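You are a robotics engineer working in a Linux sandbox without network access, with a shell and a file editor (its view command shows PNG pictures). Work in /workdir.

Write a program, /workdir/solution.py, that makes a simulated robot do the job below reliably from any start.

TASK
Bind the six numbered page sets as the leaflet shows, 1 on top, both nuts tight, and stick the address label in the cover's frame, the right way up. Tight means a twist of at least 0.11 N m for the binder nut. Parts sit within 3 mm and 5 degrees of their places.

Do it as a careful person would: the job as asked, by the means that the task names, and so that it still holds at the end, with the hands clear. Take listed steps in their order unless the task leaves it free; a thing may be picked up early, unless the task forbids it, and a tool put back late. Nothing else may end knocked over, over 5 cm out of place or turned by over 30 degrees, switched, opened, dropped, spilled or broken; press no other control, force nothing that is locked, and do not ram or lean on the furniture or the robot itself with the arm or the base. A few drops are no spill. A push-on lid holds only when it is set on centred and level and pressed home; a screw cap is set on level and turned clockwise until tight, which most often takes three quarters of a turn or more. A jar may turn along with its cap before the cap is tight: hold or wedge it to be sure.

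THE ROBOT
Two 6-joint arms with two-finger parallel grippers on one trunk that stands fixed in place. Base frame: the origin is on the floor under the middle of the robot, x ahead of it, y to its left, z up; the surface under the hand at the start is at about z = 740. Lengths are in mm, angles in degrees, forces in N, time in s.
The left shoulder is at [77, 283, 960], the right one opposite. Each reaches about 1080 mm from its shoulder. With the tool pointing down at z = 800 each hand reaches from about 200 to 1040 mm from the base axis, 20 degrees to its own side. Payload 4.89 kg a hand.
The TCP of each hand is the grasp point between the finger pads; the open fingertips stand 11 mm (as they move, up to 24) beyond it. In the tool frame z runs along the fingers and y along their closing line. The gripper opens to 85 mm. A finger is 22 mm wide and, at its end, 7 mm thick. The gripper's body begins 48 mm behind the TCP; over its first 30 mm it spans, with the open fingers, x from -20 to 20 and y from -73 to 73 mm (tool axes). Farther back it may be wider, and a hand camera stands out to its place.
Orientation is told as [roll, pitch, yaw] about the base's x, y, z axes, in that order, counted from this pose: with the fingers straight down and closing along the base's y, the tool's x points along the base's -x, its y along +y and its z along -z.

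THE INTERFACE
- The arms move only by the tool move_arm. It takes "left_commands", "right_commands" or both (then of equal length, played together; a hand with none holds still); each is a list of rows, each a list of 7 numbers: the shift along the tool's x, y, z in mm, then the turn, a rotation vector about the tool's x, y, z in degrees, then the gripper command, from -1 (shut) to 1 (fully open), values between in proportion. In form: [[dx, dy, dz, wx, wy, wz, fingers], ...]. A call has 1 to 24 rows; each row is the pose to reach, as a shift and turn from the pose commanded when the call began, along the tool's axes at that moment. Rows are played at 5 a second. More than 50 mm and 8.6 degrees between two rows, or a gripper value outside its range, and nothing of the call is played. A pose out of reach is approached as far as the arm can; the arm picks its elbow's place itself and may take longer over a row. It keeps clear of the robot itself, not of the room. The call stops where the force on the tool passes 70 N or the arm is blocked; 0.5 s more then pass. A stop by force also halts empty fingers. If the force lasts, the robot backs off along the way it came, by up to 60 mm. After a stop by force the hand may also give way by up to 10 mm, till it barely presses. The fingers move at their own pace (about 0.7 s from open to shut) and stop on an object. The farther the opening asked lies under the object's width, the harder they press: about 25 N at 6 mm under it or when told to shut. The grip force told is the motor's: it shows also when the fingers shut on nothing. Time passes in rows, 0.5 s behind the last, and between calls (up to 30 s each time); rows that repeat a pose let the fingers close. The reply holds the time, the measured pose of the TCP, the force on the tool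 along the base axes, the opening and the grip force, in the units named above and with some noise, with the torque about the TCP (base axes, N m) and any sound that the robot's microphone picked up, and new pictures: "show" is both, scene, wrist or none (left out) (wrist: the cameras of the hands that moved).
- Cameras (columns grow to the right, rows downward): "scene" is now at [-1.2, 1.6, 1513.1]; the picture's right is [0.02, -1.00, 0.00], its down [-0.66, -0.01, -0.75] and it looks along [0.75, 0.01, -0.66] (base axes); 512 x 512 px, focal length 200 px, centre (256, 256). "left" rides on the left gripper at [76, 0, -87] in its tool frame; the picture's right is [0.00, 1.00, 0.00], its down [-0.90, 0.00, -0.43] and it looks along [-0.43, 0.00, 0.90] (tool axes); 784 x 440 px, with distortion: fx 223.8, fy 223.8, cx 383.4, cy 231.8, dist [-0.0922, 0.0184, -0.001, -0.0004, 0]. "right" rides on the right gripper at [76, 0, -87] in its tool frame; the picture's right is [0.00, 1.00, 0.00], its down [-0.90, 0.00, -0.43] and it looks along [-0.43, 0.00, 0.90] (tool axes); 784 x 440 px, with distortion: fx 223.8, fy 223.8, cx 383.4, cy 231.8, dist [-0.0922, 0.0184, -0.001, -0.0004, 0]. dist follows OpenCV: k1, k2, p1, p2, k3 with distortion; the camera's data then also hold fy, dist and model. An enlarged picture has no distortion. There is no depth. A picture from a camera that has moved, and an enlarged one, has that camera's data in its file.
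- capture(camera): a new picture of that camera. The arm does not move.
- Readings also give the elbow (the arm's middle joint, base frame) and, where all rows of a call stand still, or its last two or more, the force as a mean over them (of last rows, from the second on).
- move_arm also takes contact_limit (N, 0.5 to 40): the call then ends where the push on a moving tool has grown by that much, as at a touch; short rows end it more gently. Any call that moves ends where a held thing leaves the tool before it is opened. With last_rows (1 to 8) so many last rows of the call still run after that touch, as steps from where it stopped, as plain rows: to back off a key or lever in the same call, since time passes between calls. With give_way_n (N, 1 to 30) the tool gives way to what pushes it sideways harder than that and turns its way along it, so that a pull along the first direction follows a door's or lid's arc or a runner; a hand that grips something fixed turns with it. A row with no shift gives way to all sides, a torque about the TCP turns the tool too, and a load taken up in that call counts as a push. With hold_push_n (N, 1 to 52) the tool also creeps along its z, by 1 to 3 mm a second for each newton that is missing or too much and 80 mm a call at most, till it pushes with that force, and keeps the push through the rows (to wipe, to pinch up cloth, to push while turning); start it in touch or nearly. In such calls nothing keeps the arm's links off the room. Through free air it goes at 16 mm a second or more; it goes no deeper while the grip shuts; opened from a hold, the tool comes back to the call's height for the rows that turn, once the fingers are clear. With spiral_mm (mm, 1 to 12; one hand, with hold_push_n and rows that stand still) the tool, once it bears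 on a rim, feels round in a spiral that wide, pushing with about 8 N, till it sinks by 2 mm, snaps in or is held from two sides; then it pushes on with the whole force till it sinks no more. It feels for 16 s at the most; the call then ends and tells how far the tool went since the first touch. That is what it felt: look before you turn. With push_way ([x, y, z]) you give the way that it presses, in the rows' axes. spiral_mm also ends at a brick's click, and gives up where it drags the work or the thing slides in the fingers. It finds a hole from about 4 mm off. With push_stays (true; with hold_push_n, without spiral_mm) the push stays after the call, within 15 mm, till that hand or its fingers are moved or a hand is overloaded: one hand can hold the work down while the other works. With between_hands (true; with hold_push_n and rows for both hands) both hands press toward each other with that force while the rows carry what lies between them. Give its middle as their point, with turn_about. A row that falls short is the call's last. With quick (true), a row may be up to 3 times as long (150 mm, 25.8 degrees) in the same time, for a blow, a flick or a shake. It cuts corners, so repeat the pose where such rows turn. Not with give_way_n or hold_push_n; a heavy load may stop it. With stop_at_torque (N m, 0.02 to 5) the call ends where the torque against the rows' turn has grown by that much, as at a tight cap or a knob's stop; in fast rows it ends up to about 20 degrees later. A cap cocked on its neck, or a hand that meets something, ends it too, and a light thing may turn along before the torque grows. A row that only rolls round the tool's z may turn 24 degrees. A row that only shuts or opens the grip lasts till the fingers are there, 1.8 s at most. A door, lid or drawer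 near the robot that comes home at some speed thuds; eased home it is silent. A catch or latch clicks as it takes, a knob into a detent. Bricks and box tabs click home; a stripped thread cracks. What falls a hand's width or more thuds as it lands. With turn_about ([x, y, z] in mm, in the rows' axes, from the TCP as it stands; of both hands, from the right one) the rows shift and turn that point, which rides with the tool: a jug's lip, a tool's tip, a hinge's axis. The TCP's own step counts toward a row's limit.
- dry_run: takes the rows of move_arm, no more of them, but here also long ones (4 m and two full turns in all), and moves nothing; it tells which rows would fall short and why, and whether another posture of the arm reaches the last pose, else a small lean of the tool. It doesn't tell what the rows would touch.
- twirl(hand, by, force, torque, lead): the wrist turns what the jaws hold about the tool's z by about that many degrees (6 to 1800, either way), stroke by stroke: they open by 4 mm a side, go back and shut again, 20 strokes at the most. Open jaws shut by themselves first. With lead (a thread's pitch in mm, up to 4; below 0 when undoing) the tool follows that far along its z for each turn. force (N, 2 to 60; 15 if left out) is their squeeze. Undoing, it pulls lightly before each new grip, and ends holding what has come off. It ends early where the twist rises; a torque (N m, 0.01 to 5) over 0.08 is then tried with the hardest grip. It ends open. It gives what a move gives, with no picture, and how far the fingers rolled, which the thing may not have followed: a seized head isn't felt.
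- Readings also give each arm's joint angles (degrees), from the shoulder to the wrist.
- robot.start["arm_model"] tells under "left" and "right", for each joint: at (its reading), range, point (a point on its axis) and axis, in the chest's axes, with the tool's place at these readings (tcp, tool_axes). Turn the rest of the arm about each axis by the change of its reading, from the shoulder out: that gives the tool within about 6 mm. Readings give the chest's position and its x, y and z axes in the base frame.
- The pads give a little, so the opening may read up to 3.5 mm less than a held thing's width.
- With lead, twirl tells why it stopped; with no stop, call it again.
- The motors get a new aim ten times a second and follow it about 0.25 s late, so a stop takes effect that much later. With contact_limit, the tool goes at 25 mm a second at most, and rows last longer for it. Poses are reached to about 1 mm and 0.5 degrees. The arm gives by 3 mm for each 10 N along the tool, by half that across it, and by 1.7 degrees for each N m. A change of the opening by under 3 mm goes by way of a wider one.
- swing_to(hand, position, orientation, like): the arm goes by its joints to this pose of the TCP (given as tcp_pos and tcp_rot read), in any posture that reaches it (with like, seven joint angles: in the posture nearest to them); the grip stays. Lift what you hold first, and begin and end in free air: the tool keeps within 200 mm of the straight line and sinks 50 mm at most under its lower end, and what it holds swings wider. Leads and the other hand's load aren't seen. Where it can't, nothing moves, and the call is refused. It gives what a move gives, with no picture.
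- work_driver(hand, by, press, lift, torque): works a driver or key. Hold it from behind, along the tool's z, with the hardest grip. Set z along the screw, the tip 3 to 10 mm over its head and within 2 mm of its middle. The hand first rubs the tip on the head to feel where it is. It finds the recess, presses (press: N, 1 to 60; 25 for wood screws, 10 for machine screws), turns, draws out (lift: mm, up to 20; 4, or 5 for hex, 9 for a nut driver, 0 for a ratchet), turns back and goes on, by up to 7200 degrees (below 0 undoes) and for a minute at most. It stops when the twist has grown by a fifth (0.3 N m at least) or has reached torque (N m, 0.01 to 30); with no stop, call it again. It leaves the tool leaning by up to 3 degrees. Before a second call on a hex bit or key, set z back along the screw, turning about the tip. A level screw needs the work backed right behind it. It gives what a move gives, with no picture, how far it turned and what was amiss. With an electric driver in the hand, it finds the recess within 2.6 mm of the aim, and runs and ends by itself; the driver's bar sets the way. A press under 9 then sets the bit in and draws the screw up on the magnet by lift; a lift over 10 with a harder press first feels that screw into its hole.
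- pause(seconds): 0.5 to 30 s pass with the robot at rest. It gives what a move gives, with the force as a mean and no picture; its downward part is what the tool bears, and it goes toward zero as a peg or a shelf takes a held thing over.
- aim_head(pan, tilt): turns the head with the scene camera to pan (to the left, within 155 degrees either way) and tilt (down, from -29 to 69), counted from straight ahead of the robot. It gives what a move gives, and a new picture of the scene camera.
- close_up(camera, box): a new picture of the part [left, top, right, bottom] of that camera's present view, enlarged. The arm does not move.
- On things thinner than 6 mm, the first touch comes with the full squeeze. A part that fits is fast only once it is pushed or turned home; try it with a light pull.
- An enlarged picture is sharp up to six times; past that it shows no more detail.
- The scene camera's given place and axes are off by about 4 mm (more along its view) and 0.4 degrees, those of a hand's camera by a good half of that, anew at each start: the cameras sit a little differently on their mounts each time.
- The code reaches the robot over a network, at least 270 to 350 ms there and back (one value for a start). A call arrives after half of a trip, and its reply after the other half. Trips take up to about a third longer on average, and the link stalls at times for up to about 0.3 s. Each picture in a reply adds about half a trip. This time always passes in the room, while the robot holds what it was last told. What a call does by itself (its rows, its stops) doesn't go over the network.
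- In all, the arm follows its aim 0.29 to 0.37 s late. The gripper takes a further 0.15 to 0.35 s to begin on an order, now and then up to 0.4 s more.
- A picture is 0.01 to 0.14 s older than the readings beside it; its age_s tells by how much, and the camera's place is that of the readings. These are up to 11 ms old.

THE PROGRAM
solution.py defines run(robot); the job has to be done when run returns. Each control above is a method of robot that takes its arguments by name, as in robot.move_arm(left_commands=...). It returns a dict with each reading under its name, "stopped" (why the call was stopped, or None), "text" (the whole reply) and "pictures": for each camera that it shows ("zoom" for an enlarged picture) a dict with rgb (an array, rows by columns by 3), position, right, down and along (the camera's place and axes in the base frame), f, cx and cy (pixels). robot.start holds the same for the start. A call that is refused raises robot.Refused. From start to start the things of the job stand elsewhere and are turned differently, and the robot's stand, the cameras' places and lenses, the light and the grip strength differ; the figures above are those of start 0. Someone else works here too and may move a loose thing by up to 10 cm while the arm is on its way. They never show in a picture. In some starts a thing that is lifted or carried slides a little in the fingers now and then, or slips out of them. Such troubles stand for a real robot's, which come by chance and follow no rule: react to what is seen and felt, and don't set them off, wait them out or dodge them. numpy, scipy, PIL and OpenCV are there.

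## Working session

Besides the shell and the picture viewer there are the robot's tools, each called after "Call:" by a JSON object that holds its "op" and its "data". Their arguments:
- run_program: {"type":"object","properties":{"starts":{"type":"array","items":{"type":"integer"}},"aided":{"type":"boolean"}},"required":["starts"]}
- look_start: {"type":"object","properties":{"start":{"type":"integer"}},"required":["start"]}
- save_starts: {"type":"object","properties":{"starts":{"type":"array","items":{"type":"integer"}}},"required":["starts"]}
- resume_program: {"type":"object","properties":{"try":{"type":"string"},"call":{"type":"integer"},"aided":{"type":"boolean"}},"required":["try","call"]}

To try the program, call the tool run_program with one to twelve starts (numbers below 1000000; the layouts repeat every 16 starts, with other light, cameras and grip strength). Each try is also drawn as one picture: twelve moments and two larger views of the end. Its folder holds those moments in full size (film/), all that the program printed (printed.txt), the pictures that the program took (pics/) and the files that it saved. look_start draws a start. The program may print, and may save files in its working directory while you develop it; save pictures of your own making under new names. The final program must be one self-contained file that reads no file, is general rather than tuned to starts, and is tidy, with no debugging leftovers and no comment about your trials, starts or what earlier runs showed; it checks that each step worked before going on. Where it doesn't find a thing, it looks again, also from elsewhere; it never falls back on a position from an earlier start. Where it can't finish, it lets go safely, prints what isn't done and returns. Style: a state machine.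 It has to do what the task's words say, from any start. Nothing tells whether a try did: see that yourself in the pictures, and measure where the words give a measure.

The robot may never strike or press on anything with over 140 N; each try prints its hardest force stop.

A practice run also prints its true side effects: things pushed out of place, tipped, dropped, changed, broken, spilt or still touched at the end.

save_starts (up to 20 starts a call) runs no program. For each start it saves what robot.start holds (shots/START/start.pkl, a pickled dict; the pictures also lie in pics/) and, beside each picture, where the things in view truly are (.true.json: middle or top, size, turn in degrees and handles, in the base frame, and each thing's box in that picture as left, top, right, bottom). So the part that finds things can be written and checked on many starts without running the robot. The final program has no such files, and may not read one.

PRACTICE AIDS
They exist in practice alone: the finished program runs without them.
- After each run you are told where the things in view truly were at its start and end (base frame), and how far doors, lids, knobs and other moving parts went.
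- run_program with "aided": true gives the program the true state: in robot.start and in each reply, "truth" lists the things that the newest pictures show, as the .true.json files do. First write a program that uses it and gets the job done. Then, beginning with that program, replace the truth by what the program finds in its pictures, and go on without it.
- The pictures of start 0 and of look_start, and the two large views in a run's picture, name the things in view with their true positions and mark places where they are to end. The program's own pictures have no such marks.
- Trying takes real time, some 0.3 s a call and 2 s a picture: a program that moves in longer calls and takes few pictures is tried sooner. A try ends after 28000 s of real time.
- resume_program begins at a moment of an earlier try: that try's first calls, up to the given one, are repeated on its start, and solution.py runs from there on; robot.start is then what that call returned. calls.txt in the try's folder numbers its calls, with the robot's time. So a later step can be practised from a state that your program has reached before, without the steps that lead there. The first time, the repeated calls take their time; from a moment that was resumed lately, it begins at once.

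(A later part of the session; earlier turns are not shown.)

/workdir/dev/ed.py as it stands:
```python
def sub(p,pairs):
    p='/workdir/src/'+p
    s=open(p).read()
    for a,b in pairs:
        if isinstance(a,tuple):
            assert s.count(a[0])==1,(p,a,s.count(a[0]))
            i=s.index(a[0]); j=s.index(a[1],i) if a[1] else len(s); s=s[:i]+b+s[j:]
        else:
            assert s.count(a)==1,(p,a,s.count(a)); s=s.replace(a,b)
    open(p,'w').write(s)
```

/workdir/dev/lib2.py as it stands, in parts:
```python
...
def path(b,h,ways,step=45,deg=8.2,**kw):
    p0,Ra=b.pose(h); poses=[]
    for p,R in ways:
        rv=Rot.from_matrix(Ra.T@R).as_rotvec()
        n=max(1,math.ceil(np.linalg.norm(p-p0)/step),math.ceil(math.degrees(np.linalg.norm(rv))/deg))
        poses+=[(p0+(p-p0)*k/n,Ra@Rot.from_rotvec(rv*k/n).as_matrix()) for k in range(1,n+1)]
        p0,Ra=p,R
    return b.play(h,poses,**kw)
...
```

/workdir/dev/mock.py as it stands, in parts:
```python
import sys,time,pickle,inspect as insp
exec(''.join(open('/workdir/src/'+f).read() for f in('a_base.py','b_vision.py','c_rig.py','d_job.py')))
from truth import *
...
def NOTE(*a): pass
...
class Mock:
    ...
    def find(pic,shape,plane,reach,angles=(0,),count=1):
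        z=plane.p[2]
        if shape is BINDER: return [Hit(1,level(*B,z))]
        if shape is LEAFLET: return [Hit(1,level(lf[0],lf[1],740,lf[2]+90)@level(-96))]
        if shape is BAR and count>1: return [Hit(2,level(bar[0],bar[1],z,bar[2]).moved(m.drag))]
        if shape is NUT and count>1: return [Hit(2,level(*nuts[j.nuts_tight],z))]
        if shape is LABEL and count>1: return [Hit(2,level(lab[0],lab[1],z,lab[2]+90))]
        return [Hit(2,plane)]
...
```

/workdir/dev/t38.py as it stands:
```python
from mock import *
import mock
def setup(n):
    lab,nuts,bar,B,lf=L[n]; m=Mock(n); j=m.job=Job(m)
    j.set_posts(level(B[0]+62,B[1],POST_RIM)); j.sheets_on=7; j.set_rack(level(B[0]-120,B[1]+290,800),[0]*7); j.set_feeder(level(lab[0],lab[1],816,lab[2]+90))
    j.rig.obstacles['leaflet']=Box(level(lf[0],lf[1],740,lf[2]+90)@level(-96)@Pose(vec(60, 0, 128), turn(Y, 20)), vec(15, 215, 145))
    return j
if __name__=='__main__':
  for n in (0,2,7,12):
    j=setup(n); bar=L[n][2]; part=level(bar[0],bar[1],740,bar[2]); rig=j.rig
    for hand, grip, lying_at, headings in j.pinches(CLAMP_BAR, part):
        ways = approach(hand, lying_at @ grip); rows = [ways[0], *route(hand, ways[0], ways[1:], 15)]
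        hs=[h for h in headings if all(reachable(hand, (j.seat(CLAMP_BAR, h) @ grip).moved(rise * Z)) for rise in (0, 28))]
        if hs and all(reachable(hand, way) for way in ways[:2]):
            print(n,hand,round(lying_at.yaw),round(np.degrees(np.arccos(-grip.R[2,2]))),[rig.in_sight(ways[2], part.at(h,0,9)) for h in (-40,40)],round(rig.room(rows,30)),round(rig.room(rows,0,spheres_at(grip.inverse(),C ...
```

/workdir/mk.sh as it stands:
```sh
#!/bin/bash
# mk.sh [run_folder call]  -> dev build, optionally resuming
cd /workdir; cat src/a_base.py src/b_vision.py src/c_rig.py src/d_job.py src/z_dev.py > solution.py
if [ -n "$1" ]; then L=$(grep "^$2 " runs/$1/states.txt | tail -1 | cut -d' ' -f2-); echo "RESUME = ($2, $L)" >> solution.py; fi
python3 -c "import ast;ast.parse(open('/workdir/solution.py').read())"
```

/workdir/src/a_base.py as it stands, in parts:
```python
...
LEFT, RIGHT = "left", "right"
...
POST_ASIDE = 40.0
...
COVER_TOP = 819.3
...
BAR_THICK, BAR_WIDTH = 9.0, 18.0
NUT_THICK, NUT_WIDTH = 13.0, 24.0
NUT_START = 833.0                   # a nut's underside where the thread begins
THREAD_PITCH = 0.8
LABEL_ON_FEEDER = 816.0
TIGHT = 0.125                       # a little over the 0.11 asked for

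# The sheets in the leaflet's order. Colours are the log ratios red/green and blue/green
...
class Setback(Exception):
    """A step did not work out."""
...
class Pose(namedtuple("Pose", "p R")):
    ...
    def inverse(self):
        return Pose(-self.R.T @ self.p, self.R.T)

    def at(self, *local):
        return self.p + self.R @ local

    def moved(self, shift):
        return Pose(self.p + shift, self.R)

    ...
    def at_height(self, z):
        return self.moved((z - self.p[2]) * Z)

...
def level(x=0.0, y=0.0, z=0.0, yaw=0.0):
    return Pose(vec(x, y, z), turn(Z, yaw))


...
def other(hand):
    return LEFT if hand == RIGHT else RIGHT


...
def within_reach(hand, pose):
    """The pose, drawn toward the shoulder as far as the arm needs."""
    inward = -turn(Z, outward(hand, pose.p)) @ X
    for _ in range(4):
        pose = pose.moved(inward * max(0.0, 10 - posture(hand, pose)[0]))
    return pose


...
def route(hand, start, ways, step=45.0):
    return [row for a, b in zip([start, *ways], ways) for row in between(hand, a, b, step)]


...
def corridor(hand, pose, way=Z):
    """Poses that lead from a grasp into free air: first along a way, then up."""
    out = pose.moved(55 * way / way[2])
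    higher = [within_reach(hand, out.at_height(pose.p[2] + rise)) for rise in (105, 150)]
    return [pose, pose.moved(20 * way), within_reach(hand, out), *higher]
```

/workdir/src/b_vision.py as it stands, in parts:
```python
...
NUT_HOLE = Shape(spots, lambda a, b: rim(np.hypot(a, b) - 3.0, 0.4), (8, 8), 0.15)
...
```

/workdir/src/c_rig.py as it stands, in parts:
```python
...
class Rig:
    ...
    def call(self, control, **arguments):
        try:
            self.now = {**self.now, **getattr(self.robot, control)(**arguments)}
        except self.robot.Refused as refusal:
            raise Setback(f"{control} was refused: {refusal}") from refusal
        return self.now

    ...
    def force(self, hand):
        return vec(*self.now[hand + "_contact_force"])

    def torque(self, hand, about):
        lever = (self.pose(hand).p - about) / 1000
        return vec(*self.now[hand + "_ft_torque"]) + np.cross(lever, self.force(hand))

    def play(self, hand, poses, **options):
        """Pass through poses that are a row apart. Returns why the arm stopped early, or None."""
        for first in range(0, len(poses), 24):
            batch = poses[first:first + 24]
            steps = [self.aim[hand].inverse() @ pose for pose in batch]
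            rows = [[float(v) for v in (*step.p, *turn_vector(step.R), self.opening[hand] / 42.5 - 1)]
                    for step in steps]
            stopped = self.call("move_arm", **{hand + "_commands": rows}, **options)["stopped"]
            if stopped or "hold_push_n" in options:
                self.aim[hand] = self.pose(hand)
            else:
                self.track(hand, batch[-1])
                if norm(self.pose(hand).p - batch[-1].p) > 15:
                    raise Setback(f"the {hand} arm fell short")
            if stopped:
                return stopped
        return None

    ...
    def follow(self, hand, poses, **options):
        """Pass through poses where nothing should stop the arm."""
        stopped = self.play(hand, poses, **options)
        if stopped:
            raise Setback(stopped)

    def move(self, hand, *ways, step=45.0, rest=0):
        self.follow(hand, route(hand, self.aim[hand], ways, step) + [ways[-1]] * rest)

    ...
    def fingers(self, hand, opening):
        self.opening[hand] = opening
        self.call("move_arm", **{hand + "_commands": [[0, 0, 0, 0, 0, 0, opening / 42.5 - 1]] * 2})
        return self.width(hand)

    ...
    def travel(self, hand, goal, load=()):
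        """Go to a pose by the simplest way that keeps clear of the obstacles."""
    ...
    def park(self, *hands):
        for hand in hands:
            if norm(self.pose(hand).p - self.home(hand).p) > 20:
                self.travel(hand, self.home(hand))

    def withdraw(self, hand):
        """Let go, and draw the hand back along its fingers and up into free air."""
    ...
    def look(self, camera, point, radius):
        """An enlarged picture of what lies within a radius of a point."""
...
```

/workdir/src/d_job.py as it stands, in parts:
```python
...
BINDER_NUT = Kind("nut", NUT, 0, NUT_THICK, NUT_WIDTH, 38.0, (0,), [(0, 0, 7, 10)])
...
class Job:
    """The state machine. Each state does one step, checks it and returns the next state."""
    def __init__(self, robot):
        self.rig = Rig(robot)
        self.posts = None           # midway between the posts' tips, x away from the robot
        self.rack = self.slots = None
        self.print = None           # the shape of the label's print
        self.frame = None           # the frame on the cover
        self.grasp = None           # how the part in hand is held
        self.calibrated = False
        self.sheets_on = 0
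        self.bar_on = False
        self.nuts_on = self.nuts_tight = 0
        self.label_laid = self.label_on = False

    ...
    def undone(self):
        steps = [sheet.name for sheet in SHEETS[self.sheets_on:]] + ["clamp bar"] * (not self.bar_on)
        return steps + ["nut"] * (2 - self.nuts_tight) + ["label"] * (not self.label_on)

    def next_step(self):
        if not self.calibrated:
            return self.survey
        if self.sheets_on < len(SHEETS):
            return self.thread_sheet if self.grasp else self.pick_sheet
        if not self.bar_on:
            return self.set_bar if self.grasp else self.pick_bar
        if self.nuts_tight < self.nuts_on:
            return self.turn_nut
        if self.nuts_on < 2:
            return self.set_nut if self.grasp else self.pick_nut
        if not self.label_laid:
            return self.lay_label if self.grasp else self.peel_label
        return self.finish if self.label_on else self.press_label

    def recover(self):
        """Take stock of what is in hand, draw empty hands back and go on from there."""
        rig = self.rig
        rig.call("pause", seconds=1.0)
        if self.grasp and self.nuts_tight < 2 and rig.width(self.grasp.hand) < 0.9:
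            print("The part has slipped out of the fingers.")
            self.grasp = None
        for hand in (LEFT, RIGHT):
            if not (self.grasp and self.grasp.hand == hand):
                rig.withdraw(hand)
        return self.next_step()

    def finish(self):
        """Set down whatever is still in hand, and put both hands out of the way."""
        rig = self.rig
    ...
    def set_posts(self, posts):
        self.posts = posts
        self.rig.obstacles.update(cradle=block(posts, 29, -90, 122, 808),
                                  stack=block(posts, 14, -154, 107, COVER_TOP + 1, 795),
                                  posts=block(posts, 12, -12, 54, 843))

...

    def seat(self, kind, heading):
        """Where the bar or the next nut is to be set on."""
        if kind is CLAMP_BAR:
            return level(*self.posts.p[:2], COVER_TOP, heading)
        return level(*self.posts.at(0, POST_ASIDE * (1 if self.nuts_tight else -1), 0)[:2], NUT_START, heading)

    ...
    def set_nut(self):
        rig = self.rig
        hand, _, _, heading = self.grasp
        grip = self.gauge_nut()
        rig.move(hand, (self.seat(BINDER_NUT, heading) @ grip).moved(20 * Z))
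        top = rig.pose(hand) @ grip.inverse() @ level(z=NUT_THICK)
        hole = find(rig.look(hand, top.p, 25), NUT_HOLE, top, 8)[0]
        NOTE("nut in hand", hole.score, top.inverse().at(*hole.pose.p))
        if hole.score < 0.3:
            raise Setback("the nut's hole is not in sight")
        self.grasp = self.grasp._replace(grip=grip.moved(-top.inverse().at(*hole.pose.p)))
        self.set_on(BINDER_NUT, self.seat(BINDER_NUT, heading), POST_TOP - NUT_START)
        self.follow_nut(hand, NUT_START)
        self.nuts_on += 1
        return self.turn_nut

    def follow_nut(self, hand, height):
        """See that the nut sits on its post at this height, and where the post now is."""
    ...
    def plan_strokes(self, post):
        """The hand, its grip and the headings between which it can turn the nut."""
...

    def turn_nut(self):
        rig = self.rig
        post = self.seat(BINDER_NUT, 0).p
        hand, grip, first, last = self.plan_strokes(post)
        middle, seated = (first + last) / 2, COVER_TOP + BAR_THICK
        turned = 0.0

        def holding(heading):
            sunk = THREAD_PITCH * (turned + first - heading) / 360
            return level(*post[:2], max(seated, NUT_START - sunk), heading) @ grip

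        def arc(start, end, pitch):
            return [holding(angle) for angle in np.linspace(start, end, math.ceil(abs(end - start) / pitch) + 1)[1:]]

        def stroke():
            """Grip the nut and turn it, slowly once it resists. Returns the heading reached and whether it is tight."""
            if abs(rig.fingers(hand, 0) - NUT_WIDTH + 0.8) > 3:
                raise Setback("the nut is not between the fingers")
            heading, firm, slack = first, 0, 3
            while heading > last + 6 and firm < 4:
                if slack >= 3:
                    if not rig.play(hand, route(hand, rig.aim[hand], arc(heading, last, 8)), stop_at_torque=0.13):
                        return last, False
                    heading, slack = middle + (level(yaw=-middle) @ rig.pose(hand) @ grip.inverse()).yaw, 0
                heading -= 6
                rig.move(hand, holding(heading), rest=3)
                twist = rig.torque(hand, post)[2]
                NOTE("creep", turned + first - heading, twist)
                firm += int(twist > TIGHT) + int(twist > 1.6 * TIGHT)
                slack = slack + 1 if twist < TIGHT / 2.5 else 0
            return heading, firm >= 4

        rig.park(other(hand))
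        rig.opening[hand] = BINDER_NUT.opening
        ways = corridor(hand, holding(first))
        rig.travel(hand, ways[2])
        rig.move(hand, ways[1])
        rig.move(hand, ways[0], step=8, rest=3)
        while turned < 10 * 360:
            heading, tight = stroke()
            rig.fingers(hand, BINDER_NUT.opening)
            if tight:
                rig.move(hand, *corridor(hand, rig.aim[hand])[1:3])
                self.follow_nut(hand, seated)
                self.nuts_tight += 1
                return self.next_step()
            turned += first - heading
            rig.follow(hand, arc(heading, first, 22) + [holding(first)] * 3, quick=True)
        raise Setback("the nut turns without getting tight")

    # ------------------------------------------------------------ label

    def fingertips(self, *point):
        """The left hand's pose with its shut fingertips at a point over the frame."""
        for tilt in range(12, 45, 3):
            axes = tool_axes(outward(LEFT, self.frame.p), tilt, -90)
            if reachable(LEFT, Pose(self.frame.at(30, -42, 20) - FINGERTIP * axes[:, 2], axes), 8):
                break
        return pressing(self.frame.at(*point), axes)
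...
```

```bash
cd /workdir; cat > /tmp/e2.py <<'EOF'
import sys; sys.path.insert(0,'/workdir/dev')
from ed import sub
sub('a_base.py',[("TIGHT = 0.125                       # a little over the 0.11 asked for\n",
"TIGHT = 0.18                        # over the 0.11 asked for, since tightening one nut eases the other\n")])
sub('c_rig.py',[("""    def play(self, hand, poses""","""    def twist(self, hand, about):
        \"\"\"The torque about the upright through a point, as the mean of several readings.\"\"\"
        readings = [self.torque(hand, about)[2]]
        for _ in range(3):
            self.call("pause", seconds=0.5)
            readings.append(self.torque(hand, about)[2])
        return float(np.mean(readings))

    def play(self, hand, poses""")])
sub('d_job.py',[
("        self.nuts_on = self.nuts_tight = 0\n","""        self.turned = {}            # how far the nut on each side's post has been turned
        self.loose = []             # the sides whose nuts have to be tightened
"""),
("""        return steps + ["nut"] * (2 - self.nuts_tight) + ["label"] * (not self.label_on)
""","""        steps += ["nut"] * (2 - len(self.turned)) + ["tightening a nut"] * len(self.loose)
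        return steps + ["label"] * (not self.label_on)
"""),
("""        if self.nuts_tight < self.nuts_on:
            return self.turn_nut
        if self.nuts_on < 2:
""","""        if self.loose:
            return self.turn_nut
        if len(self.turned) < 2:
"""),
("if self.grasp and self.nuts_tight < 2 and rig.width","if self.grasp and len(self.turned) < 2 and rig.width"),
("""            if not (self.grasp and self.grasp.hand == hand):
                rig.withdraw(hand)
        return self.next_step()
""","""            if not (self.grasp and self.grasp.hand == hand):
                rig.withdraw(hand)
            elif rig.pose(hand).p[2] > COVER_TOP:
                rig.move(hand, within_reach(hand, rig.aim[hand].moved(25 * Z)), step=5)
        return self.next_step()
"""),
("""    def seat(self, kind, heading):
        \"\"\"Where the bar or the next nut is to be set on.\"\"\"
""","""    def side(self):
        \"\"\"The side, left being positive, of the post whose nut is being worked on.\"\"\"
        return self.loose[0] if self.loose else 1 if self.turned else -1

    def seat(self, kind, heading):
        \"\"\"Where the bar or the next nut is to be set on.\"\"\"
"""),
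("POST_ASIDE * (1 if self.nuts_tight else -1), 0)","POST_ASIDE * self.side(), 0)"),
("""        self.nuts_on += 1
""","""        self.loose = [self.side()]
        self.turned[self.side()] = 0.0
"""),
(("    def turn_nut(self):","    # ------------------------------------------------------------ label"),
'''    def turn_nut(self):
        """Turn a nut stroke by stroke until it is tight. If it went far, the other one has to be tried again."""
        rig, side = self.rig, self.side()
        post, seated, before = self.seat(BINDER_NUT, 0).p, COVER_TOP + BAR_THICK, self.turned[side]
        hand, grip, first, last = self.plan_strokes(post)
        middle = (first + last) / 2

        def holding(heading):
            sunk = THREAD_PITCH * (self.turned[side] + first - heading) / 360
            return level(*post[:2], max(seated, NUT_START - sunk), heading) @ grip

        def arc(start, end, pitch):
            return [holding(angle) for angle in np.linspace(start, end, math.ceil(abs(end - start) / pitch) + 1)[1:]]

        def stroke(slack):
            """Grip the nut and turn it, slowly once it resists. Returns the heading reached and the twist there."""
            if abs(rig.fingers(hand, 0) - NUT_WIDTH + 0.8) > 3:
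                raise Setback("the nut is not between the fingers")
            heading, twist = first, 0.0
            while heading > last + 5 and twist < TIGHT:
                if slack >= 3:
                    if not rig.play(hand, route(hand, rig.aim[hand], arc(heading, last, 8)), stop_at_torque=0.13):
                        return last, 0.0
                    heading, slack = middle + (level(yaw=-middle) @ rig.pose(hand) @ grip.inverse()).yaw, 0
                heading -= 5
                rig.move(hand, holding(heading), rest=2)
                twist = rig.twist(hand, post)
                NOTE("creep", side, self.turned[side] + first - heading, twist)
                slack = slack + 1 if twist < TIGHT / 4 else 0
            return heading, twist

        rig.park(other(hand))
        rig.opening[hand] = BINDER_NUT.opening
        ways = corridor(hand, holding(first))
        rig.travel(hand, ways[2])
        rig.move(hand, ways[1])
        rig.move(hand, ways[0], step=8, rest=3)
        twist = TIGHT if before else 0.0
        while True:
            heading, twist = stroke(slack=0 if twist > TIGHT / 4 else 3)
            rig.fingers(hand, BINDER_NUT.opening)
            self.turned[side] += first - heading
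            if twist >= TIGHT:
                break
            if self.turned[side] > 10 * 360:
                raise Setback("the nut turns without getting tight")
            rig.follow(hand, arc(heading, first, 22) + [holding(first)] * 3, quick=True)
        rig.move(hand, *corridor(hand, rig.aim[hand])[1:3])
        self.follow_nut(hand, seated)
        self.loose = [-side] if -side in self.turned and self.turned[side] - before > 12 else []
        return self.next_step()

'''),
])
EOF
python3 /tmp/e2.py
cat > dev/probe.py <<'EOF'

_finish = Job.finish
def finish(self):
    rig = self.rig
    if not hasattr(self, 'probed') and self.label_on:
        self.probed = True
        for side in (1, -1):
            top = (self.posts @ level(0, side * POST_ASIDE)).at_height(COVER_TOP + BAR_THICK + NUT_THICK)
            hand = LEFT
            hole = find(rig.look(hand, top.p, 25), NUT_HOLE, top, 7)[0]
            NOTE('probe hole', hole.score, hole.pose.p - top.p)
            self.set_posts(self.posts.moved(hole.pose.p - top.p))
            post = self.posts.at(0, side * POST_ASIDE, 0)
            hand, grip, first, last = self.plan_strokes(post)
            pose = lambda a: level(*post[:2], COVER_TOP + BAR_THICK, (first + last) / 2 - a) @ grip
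            rig.park(other(hand)); rig.opening[hand] = 38.0
            ways = corridor(hand, pose(0)); rig.travel(hand, ways[2]); rig.move(hand, ways[1]); rig.move(hand, ways[0], step=8, rest=3)
            NOTE('probe free', rig.twist(hand, post))
            rig.fingers(hand, 0)
            for a in (1.5, 3):
                rig.move(hand, pose(a), rest=3); NOTE('probe', side, a, rig.twist(hand, post), rig.twist(hand, post), rig.force(hand))
            rig.fingers(hand, 38.0); rig.move(hand, *corridor(hand, rig.aim[hand])[1:3])
    return _finish(self)
Job.finish = finish
EOF
./mk.sh; cat dev/mock.py | head -80; grep -n "nuts_on\|nuts_tight" dev/*.py src/*.py
```

```text
import sys,time,pickle,inspect as insp
exec(''.join(open('/workdir/src/'+f).read() for f in('a_base.py','b_vision.py','c_rig.py','d_job.py')))
from truth import *
np.set_printoptions(precision=0,suppress=True,linewidth=200)
def NOTE(*a): pass
def state():
    return [f.function for f in insp.stack(0) if f.function in STATES_][0]
STATES_='survey calibrate pick_sheet thread_sheet check_sheet find_feeder pick_bar set_bar pick_nut set_nut turn_nut peel_label lay_label press_label inspect recover finish'.split()
class Mock:
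    class Refused(Exception): pass
    def __init__(s,n):
        s.start=pickle.load(open('/workdir/shots/%d/start.pkl'%n,'rb')); s.r={k:v for k,v in s.start.items() if k!='pictures'}; s.r['stopped']=None
        s.drag=np.zeros(3); s.t=0; s.strokes=0; s.worst={}; s.n=n; s.calls=0; s.looks=0; s.z=0
    def flag(s,kind,v):
        k=(state(),kind); s.worst[k]=min(s.worst.get(k,1e9),round(v))
    def move_arm(s,left_commands=None,right_commands=None,**o):
        h=LEFT if left_commands else RIGHT; rows=left_commands or right_commands; rig=s.job.rig; st=state()
        assert 1<=len(rows)<=24
        p0=rig.pose(h); prev=p0; k=3 if o.get('quick') else 1
        O=rig.pose(other(h)); so=hand_spheres(rig.opening[other(h)]); co=O.p+so[:,:3]@O.R.T
        for r in rows:
            p=p0@Pose(vec(*r[:3]),turn(vec(*r[3:6]),1)); d=prev.inverse()@p; tv=turn_vector(d.R)
            if norm(d.p)>50*k or (norm(tv)>8.6*k): s.flag('ROWLIMIT',-norm(tv))
            sp,j7,_=posture(h,p)
            if sp<3: s.flag('reach',sp)
            if abs(j7)>173: s.flag('spin',175-abs(j7))
            op=(r[6]+1)*42.5
            for name,b in rig.obstacles.items():
                if st in('pick_sheet',) and name=='rack' or st in('thread_sheet','pick_sheet','set_bar','set_nut','turn_nut','lay_label','press_label') and name in('stack','posts') or st=='peel_label' and name=='label': sph=hand_spheres(op); sph=sph[sph[:,3]>10]
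                else: sph=hand_spheres(op)
                g=b.gap(p.p+sph[:,:3]@p.R.T,sph[:,3])
                if g<6: s.flag(name,g)
            w=p.at(0,0,-242); ww=w-SHOULDER[h]; sw=math.atan2(ww[1],ww[0])-math.asin(WRIST_ASIDE[h]/max(norm(ww[:2]),200)); ac=vec(-math.sin(sw),math.cos(sw),0); lk=np.cross(ac,p.R[:,2]); lk/=norm(lk)
            if (w+100*lk)[2]-40-740<30: s.flag('wrist1',(w+100*lk)[2]-780)
            sph=hand_spheres(op); c=p.p+sph[:,:3]@p.R.T
            g=(np.linalg.norm(c[:,None]-co[None],axis=2)-sph[:,3][:,None]-so[:,3][None]).min()
            if g<25: s.flag('HANDS',g)
            prev=p
        s.t+=len(rows)*0.2+1; s.calls+=1
        s.r[h+'_tcp_pos']=list(p.p); s.r[h+'_tcp_rot']=list(Rotation.from_matrix(p.R@FINGERS_DOWN).as_euler('xyz',degrees=True))
        w={'pick_sheet':2.3,'thread_sheet':2.3,'pick_bar':17.7,'set_bar':17.7,'pick_nut':23,'set_nut':23,'turn_nut':23}.get(st,0.3)
        s.r[h+'_width']=max(op,w) if op<1 else op; s.r['stopped']=None
        if 'contact_limit' in o and (st in('set_nut','set_bar','lay_label') and p0.p[2]-p.p[2]>9 or st.startswith('pick') and o['contact_limit']==3): s.r['stopped']='touch'
        if s.r['stopped'] and 'gauge_nut' in [f.function for f in insp.stack(0)]: s.r[h+'_tcp_pos'][2]+=4
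        if 'hold_push_n' in o and st.startswith('pick'): s.drag+=p.p-p0.p
        s.r['text']=''
        s.r[h+'_contact_force']=[0,0,0]; s.r[h+'_ft_torque']=[0,0,0]
        if 'stop_at_torque' in o:
            s.strokes+=1
            if s.strokes%10==0:
                s.r['stopped']='torque'; s.z=1; s.r[h+'_tcp_pos']=list(p0.p); s.r[h+'_tcp_rot']=list(Rotation.from_matrix(p0.R@FINGERS_DOWN).as_euler('xyz',degrees=True))
        if op>1: s.z=0
        if s.z: s.r[h+'_ft_torque']=[0,0,0.3]
        return dict(s.r)
    def pause(s,seconds): return dict(s.r)
    def aim_head(s,**k): return dict(s.r,pictures={'scene':s.start['pictures']['scene']})
    def close_up(s,camera,box):
        s.looks+=1; s.t+=0.6
        return {'pictures':{'zoom':dict(s.start['pictures'][camera],rgb=np.zeros((20,20,3),np.uint8))}}
def run1(n):
    global find,find_holes,find_post_tips,find_rack,fit_mount
    lab,nuts,bar,B,lf=L[n]; m=Mock(n); j=m.job=Job(m)
    def find(pic,shape,plane,reach,angles=(0,),count=1):
        z=plane.p[2]
        if shape is BINDER: return [Hit(1,level(*B,z))]
        if shape is LEAFLET: return [Hit(1,level(lf[0],lf[1],740,lf[2]+90)@level(-96))]
        if shape is BAR and count>1: return [Hit(2,level(bar[0],bar[1],z,bar[2]).moved(m.drag))]
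        if shape is NUT and count>1: return [Hit(2,level(*nuts[j.nuts_tight],z))]
        if shape is LABEL and count>1: return [Hit(2,level(lab[0],lab[1],z,lab[2]+90))]
        return [Hit(2,plane)]
    find_holes=lambda pic,plane,*a:plane
    find_post_tips=lambda pic,posts,*a:[posts.at(0,-40,0),posts.at(0,40,0)]
    find_rack=lambda *a:(level(B[0]-120,B[1]+290,800),[3,1,4,0,5,2,6])
    fit_mount=lambda s,p:(level(),p)
    t=time.time(); j.run()
    print(n,m.drag,'t',round(m.t),'calls',m.calls,'looks',m.looks,'cpu',round(time.time()-t),m.worst)
if __name__=='__main__':
    for n in map(int,sys.argv[1:]) if sys.argv[1:] else range(16): run1(n)
dev/mock.py:68:        if shape is NUT and count>1: return [Hit(2,level(*nuts[j.nuts_tight],z))]
dev/t39.py:5:    kind=CLAMP_BAR if k==2 else BINDER_NUT; j.nuts_tight=rng.integers(2)
dev/t4.py:22:        j.nuts_tight=k; j.grasp=j.plan_nut(level(*n,740)); h,g,a,b=j.plan_strokes(j.next_post().p)
```

```bash
cd /workdir; for r in runs/03[4-7]*; do n=$(grep -E "T .*label feeder" $r/log.txt 2>/dev/null| sed -E 's/.*feeder //' | awk '{print $1,$2,$4}' | sort -u | tr '\n' ' ' | cut -c1-150); echo "$(basename $r) $n"; done | head -60; grep -lE "T binder nut .* 180 " runs/*/log.txt
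```

```text
034_start0 (931.0, -408.0, -88.0 (931.0, -409.0, -88.0 
034_start1 (881.0, -302.0, -69.0 
034_start10 (790.0, -582.0, -75.0 
034_start14 (772.0, -487.0, -78.0 
034_start3 (918.0, -384.0, -84.0 (918.0, -384.0, -85.0 
034_start7 (819.0, -297.0, -98.0 (820.0, -297.0, -98.0 
035_start1 (881.0, -302.0, -69.0 
035_start10 (790.0, -582.0, -74.0 (790.0, -582.0, -75.0 (791.0, -582.0, -75.0 
035_start12 (918.0, -253.0, -90.0 (925.0, -252.0, -89.0 (926.0, -252.0, -89.0 
035_start14 (772.0, -487.0, -78.0 
035_start3 (918.0, -384.0, -84.0 
035_start5 (934.0, -369.0, -112.0 (935.0, -369.0, -112.0 
036_start0 (931.0, -409.0, -88.0 
036_start1 (881.0, -302.0, -69.0 
036_start10 (790.0, -582.0, -75.0 
036_start11 (794.0, -406.0, -69.0 (795.0, -406.0, -69.0 (796.0, -404.0, -68.0 (796.0, -405.0, -68.0 (796.0, -405.0, -69.0 (797.0, -404.0, -68.0 
036_start2 (904.0, -336.0, -94.0 
036_start3 (918.0, -384.0, -84.0 
036_start4 (914.0, -276.0, -59.0 (914.0, -277.0, -59.0 (915.0, -276.0, -59.0 (915.0, -277.0, -59.0 
036_start5 (933.0, -368.0, -113.0 (934.0, -368.0, -113.0 (934.0, -369.0, -112.0 
036_start6 (858.0, -349.0, -94.0 (859.0, -349.0, -94.0 
036_start7 (819.0, -297.0, -98.0 (820.0, -297.0, -98.0 
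036_start8 (899.0, -267.0, -104.0 
036_start9 (921.0, -388.0, -105.0 
037_start12 (925.0, -252.0, -89.0 
037_start16 (931.0, -409.0, -88.0 
037_start18 (904.0, -336.0, -94.0 
037_start20 (914.0, -277.0, -59.0 
037_start25 (921.0, -388.0, -105.0 
037_start3 (918.0, -384.0, -84.0 (918.0, -384.0, -85.0 
037_start38 (858.0, -349.0, -94.0 
037_start40 (898.0, -268.0, -104.0 (899.0, -268.0, -104.0 
037_start43 (797.0, -404.0, -68.0 
037_start45 (834.0, -394.0, -98.0 (835.0, -394.0, -98.0 
037_start47 (893.0, -405.0, -75.0 (894.0, -405.0, -75.0 
037_start5 (934.0, -368.0, -113.0 (934.0, -369.0, -112.0 
runs/038_start12/log.txt
```

```bash
cd /workdir/dev; sed -i 's/nuts\[j.nuts_tight\]/nuts[len(j.turned)]/' mock.py; sed -i 's/j.nuts_tight=rng.integers(2)/j.turned={-1:2000} if rng.integers(2) else {}/' t39.py; timeout 500 python3 mock.py 0 3 9 12; cd ..; ./mk.sh; cat dev/probe.py >> solution.py
```

```text
turn_nut: the nut turns without getting tight
turn_nut: the nut turns without getting tight
turn_nut: the nut turns without getting tight
turn_nut: the nut turns without getting tight
Not done: tightening a nut, label
0 [-35. -61.  -0.] t 1037 calls 394 looks 74 cpu 19 {('thread_sheet', 'wrist1'): 14, ('pick_sheet', 'rack'): 5, ('set_nut', 'cradle'): 6}
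turn_nut: the nut turns without getting tight
turn_nut: the nut turns without getting tight
turn_nut: the nut turns without getting tight
turn_nut: the nut turns without getting tight
Not done: tightening a nut, label
3 [0. 0. 0.] t 1020 calls 388 looks 69 cpu 12 {('thread_sheet', 'wrist1'): 14, ('pick_sheet', 'rack'): 5, ('set_nut', 'cradle'): 6}
turn_nut: the nut turns without getting tight
turn_nut: the nut turns without getting tight
turn_nut: the nut turns without getting tight
turn_nut: the nut turns without getting tight
Not done: tightening a nut, label
9 [0. 0. 0.] t 1007 calls 386 looks 69 cpu 13 {('thread_sheet', 'wrist1'): 14, ('pick_sheet', 'rack'): 5, ('set_nut', 'cradle'): 6}
turn_nut: the nut turns without getting tight
turn_nut: the nut turns without getting tight
turn_nut: the nut turns without getting tight
turn_nut: the nut turns without getting tight
Not done: tightening a nut, label
12 [-35. -61.   0.] t 1078 calls 435 looks 74 cpu 21 {('thread_sheet', 'wrist1'): 14, ('pick_sheet', 'rack'): 5}
```

```bash
cd /workdir/dev; sed -i "s/        if s.z: s.r/        if s.z or st=='turn_nut' and op<1 and s.job.turned[s.job.side()]>2100: s.r/" mock.py; timeout 500 python3 mock.py 3 9
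```

```text
The binder is bound and labelled.
3 [0. 0. 0.] t 838 calls 314 looks 78 cpu 11 {('thread_sheet', 'wrist1'): 14, ('pick_sheet', 'rack'): 5, ('set_nut', 'cradle'): 6, ('peel_label', 'feeder'): 5, ('lay_label', 'HANDS'): 16}
The binder is bound and labelled.
9 [0. 0. 0.] t 825 calls 312 looks 78 cpu 11 {('thread_sheet', 'wrist1'): 14, ('pick_sheet', 'rack'): 5, ('set_nut', 'cradle'): 6, ('peel_label', 'feeder'): 5, ('lay_label', 'HANDS'): 16}
```

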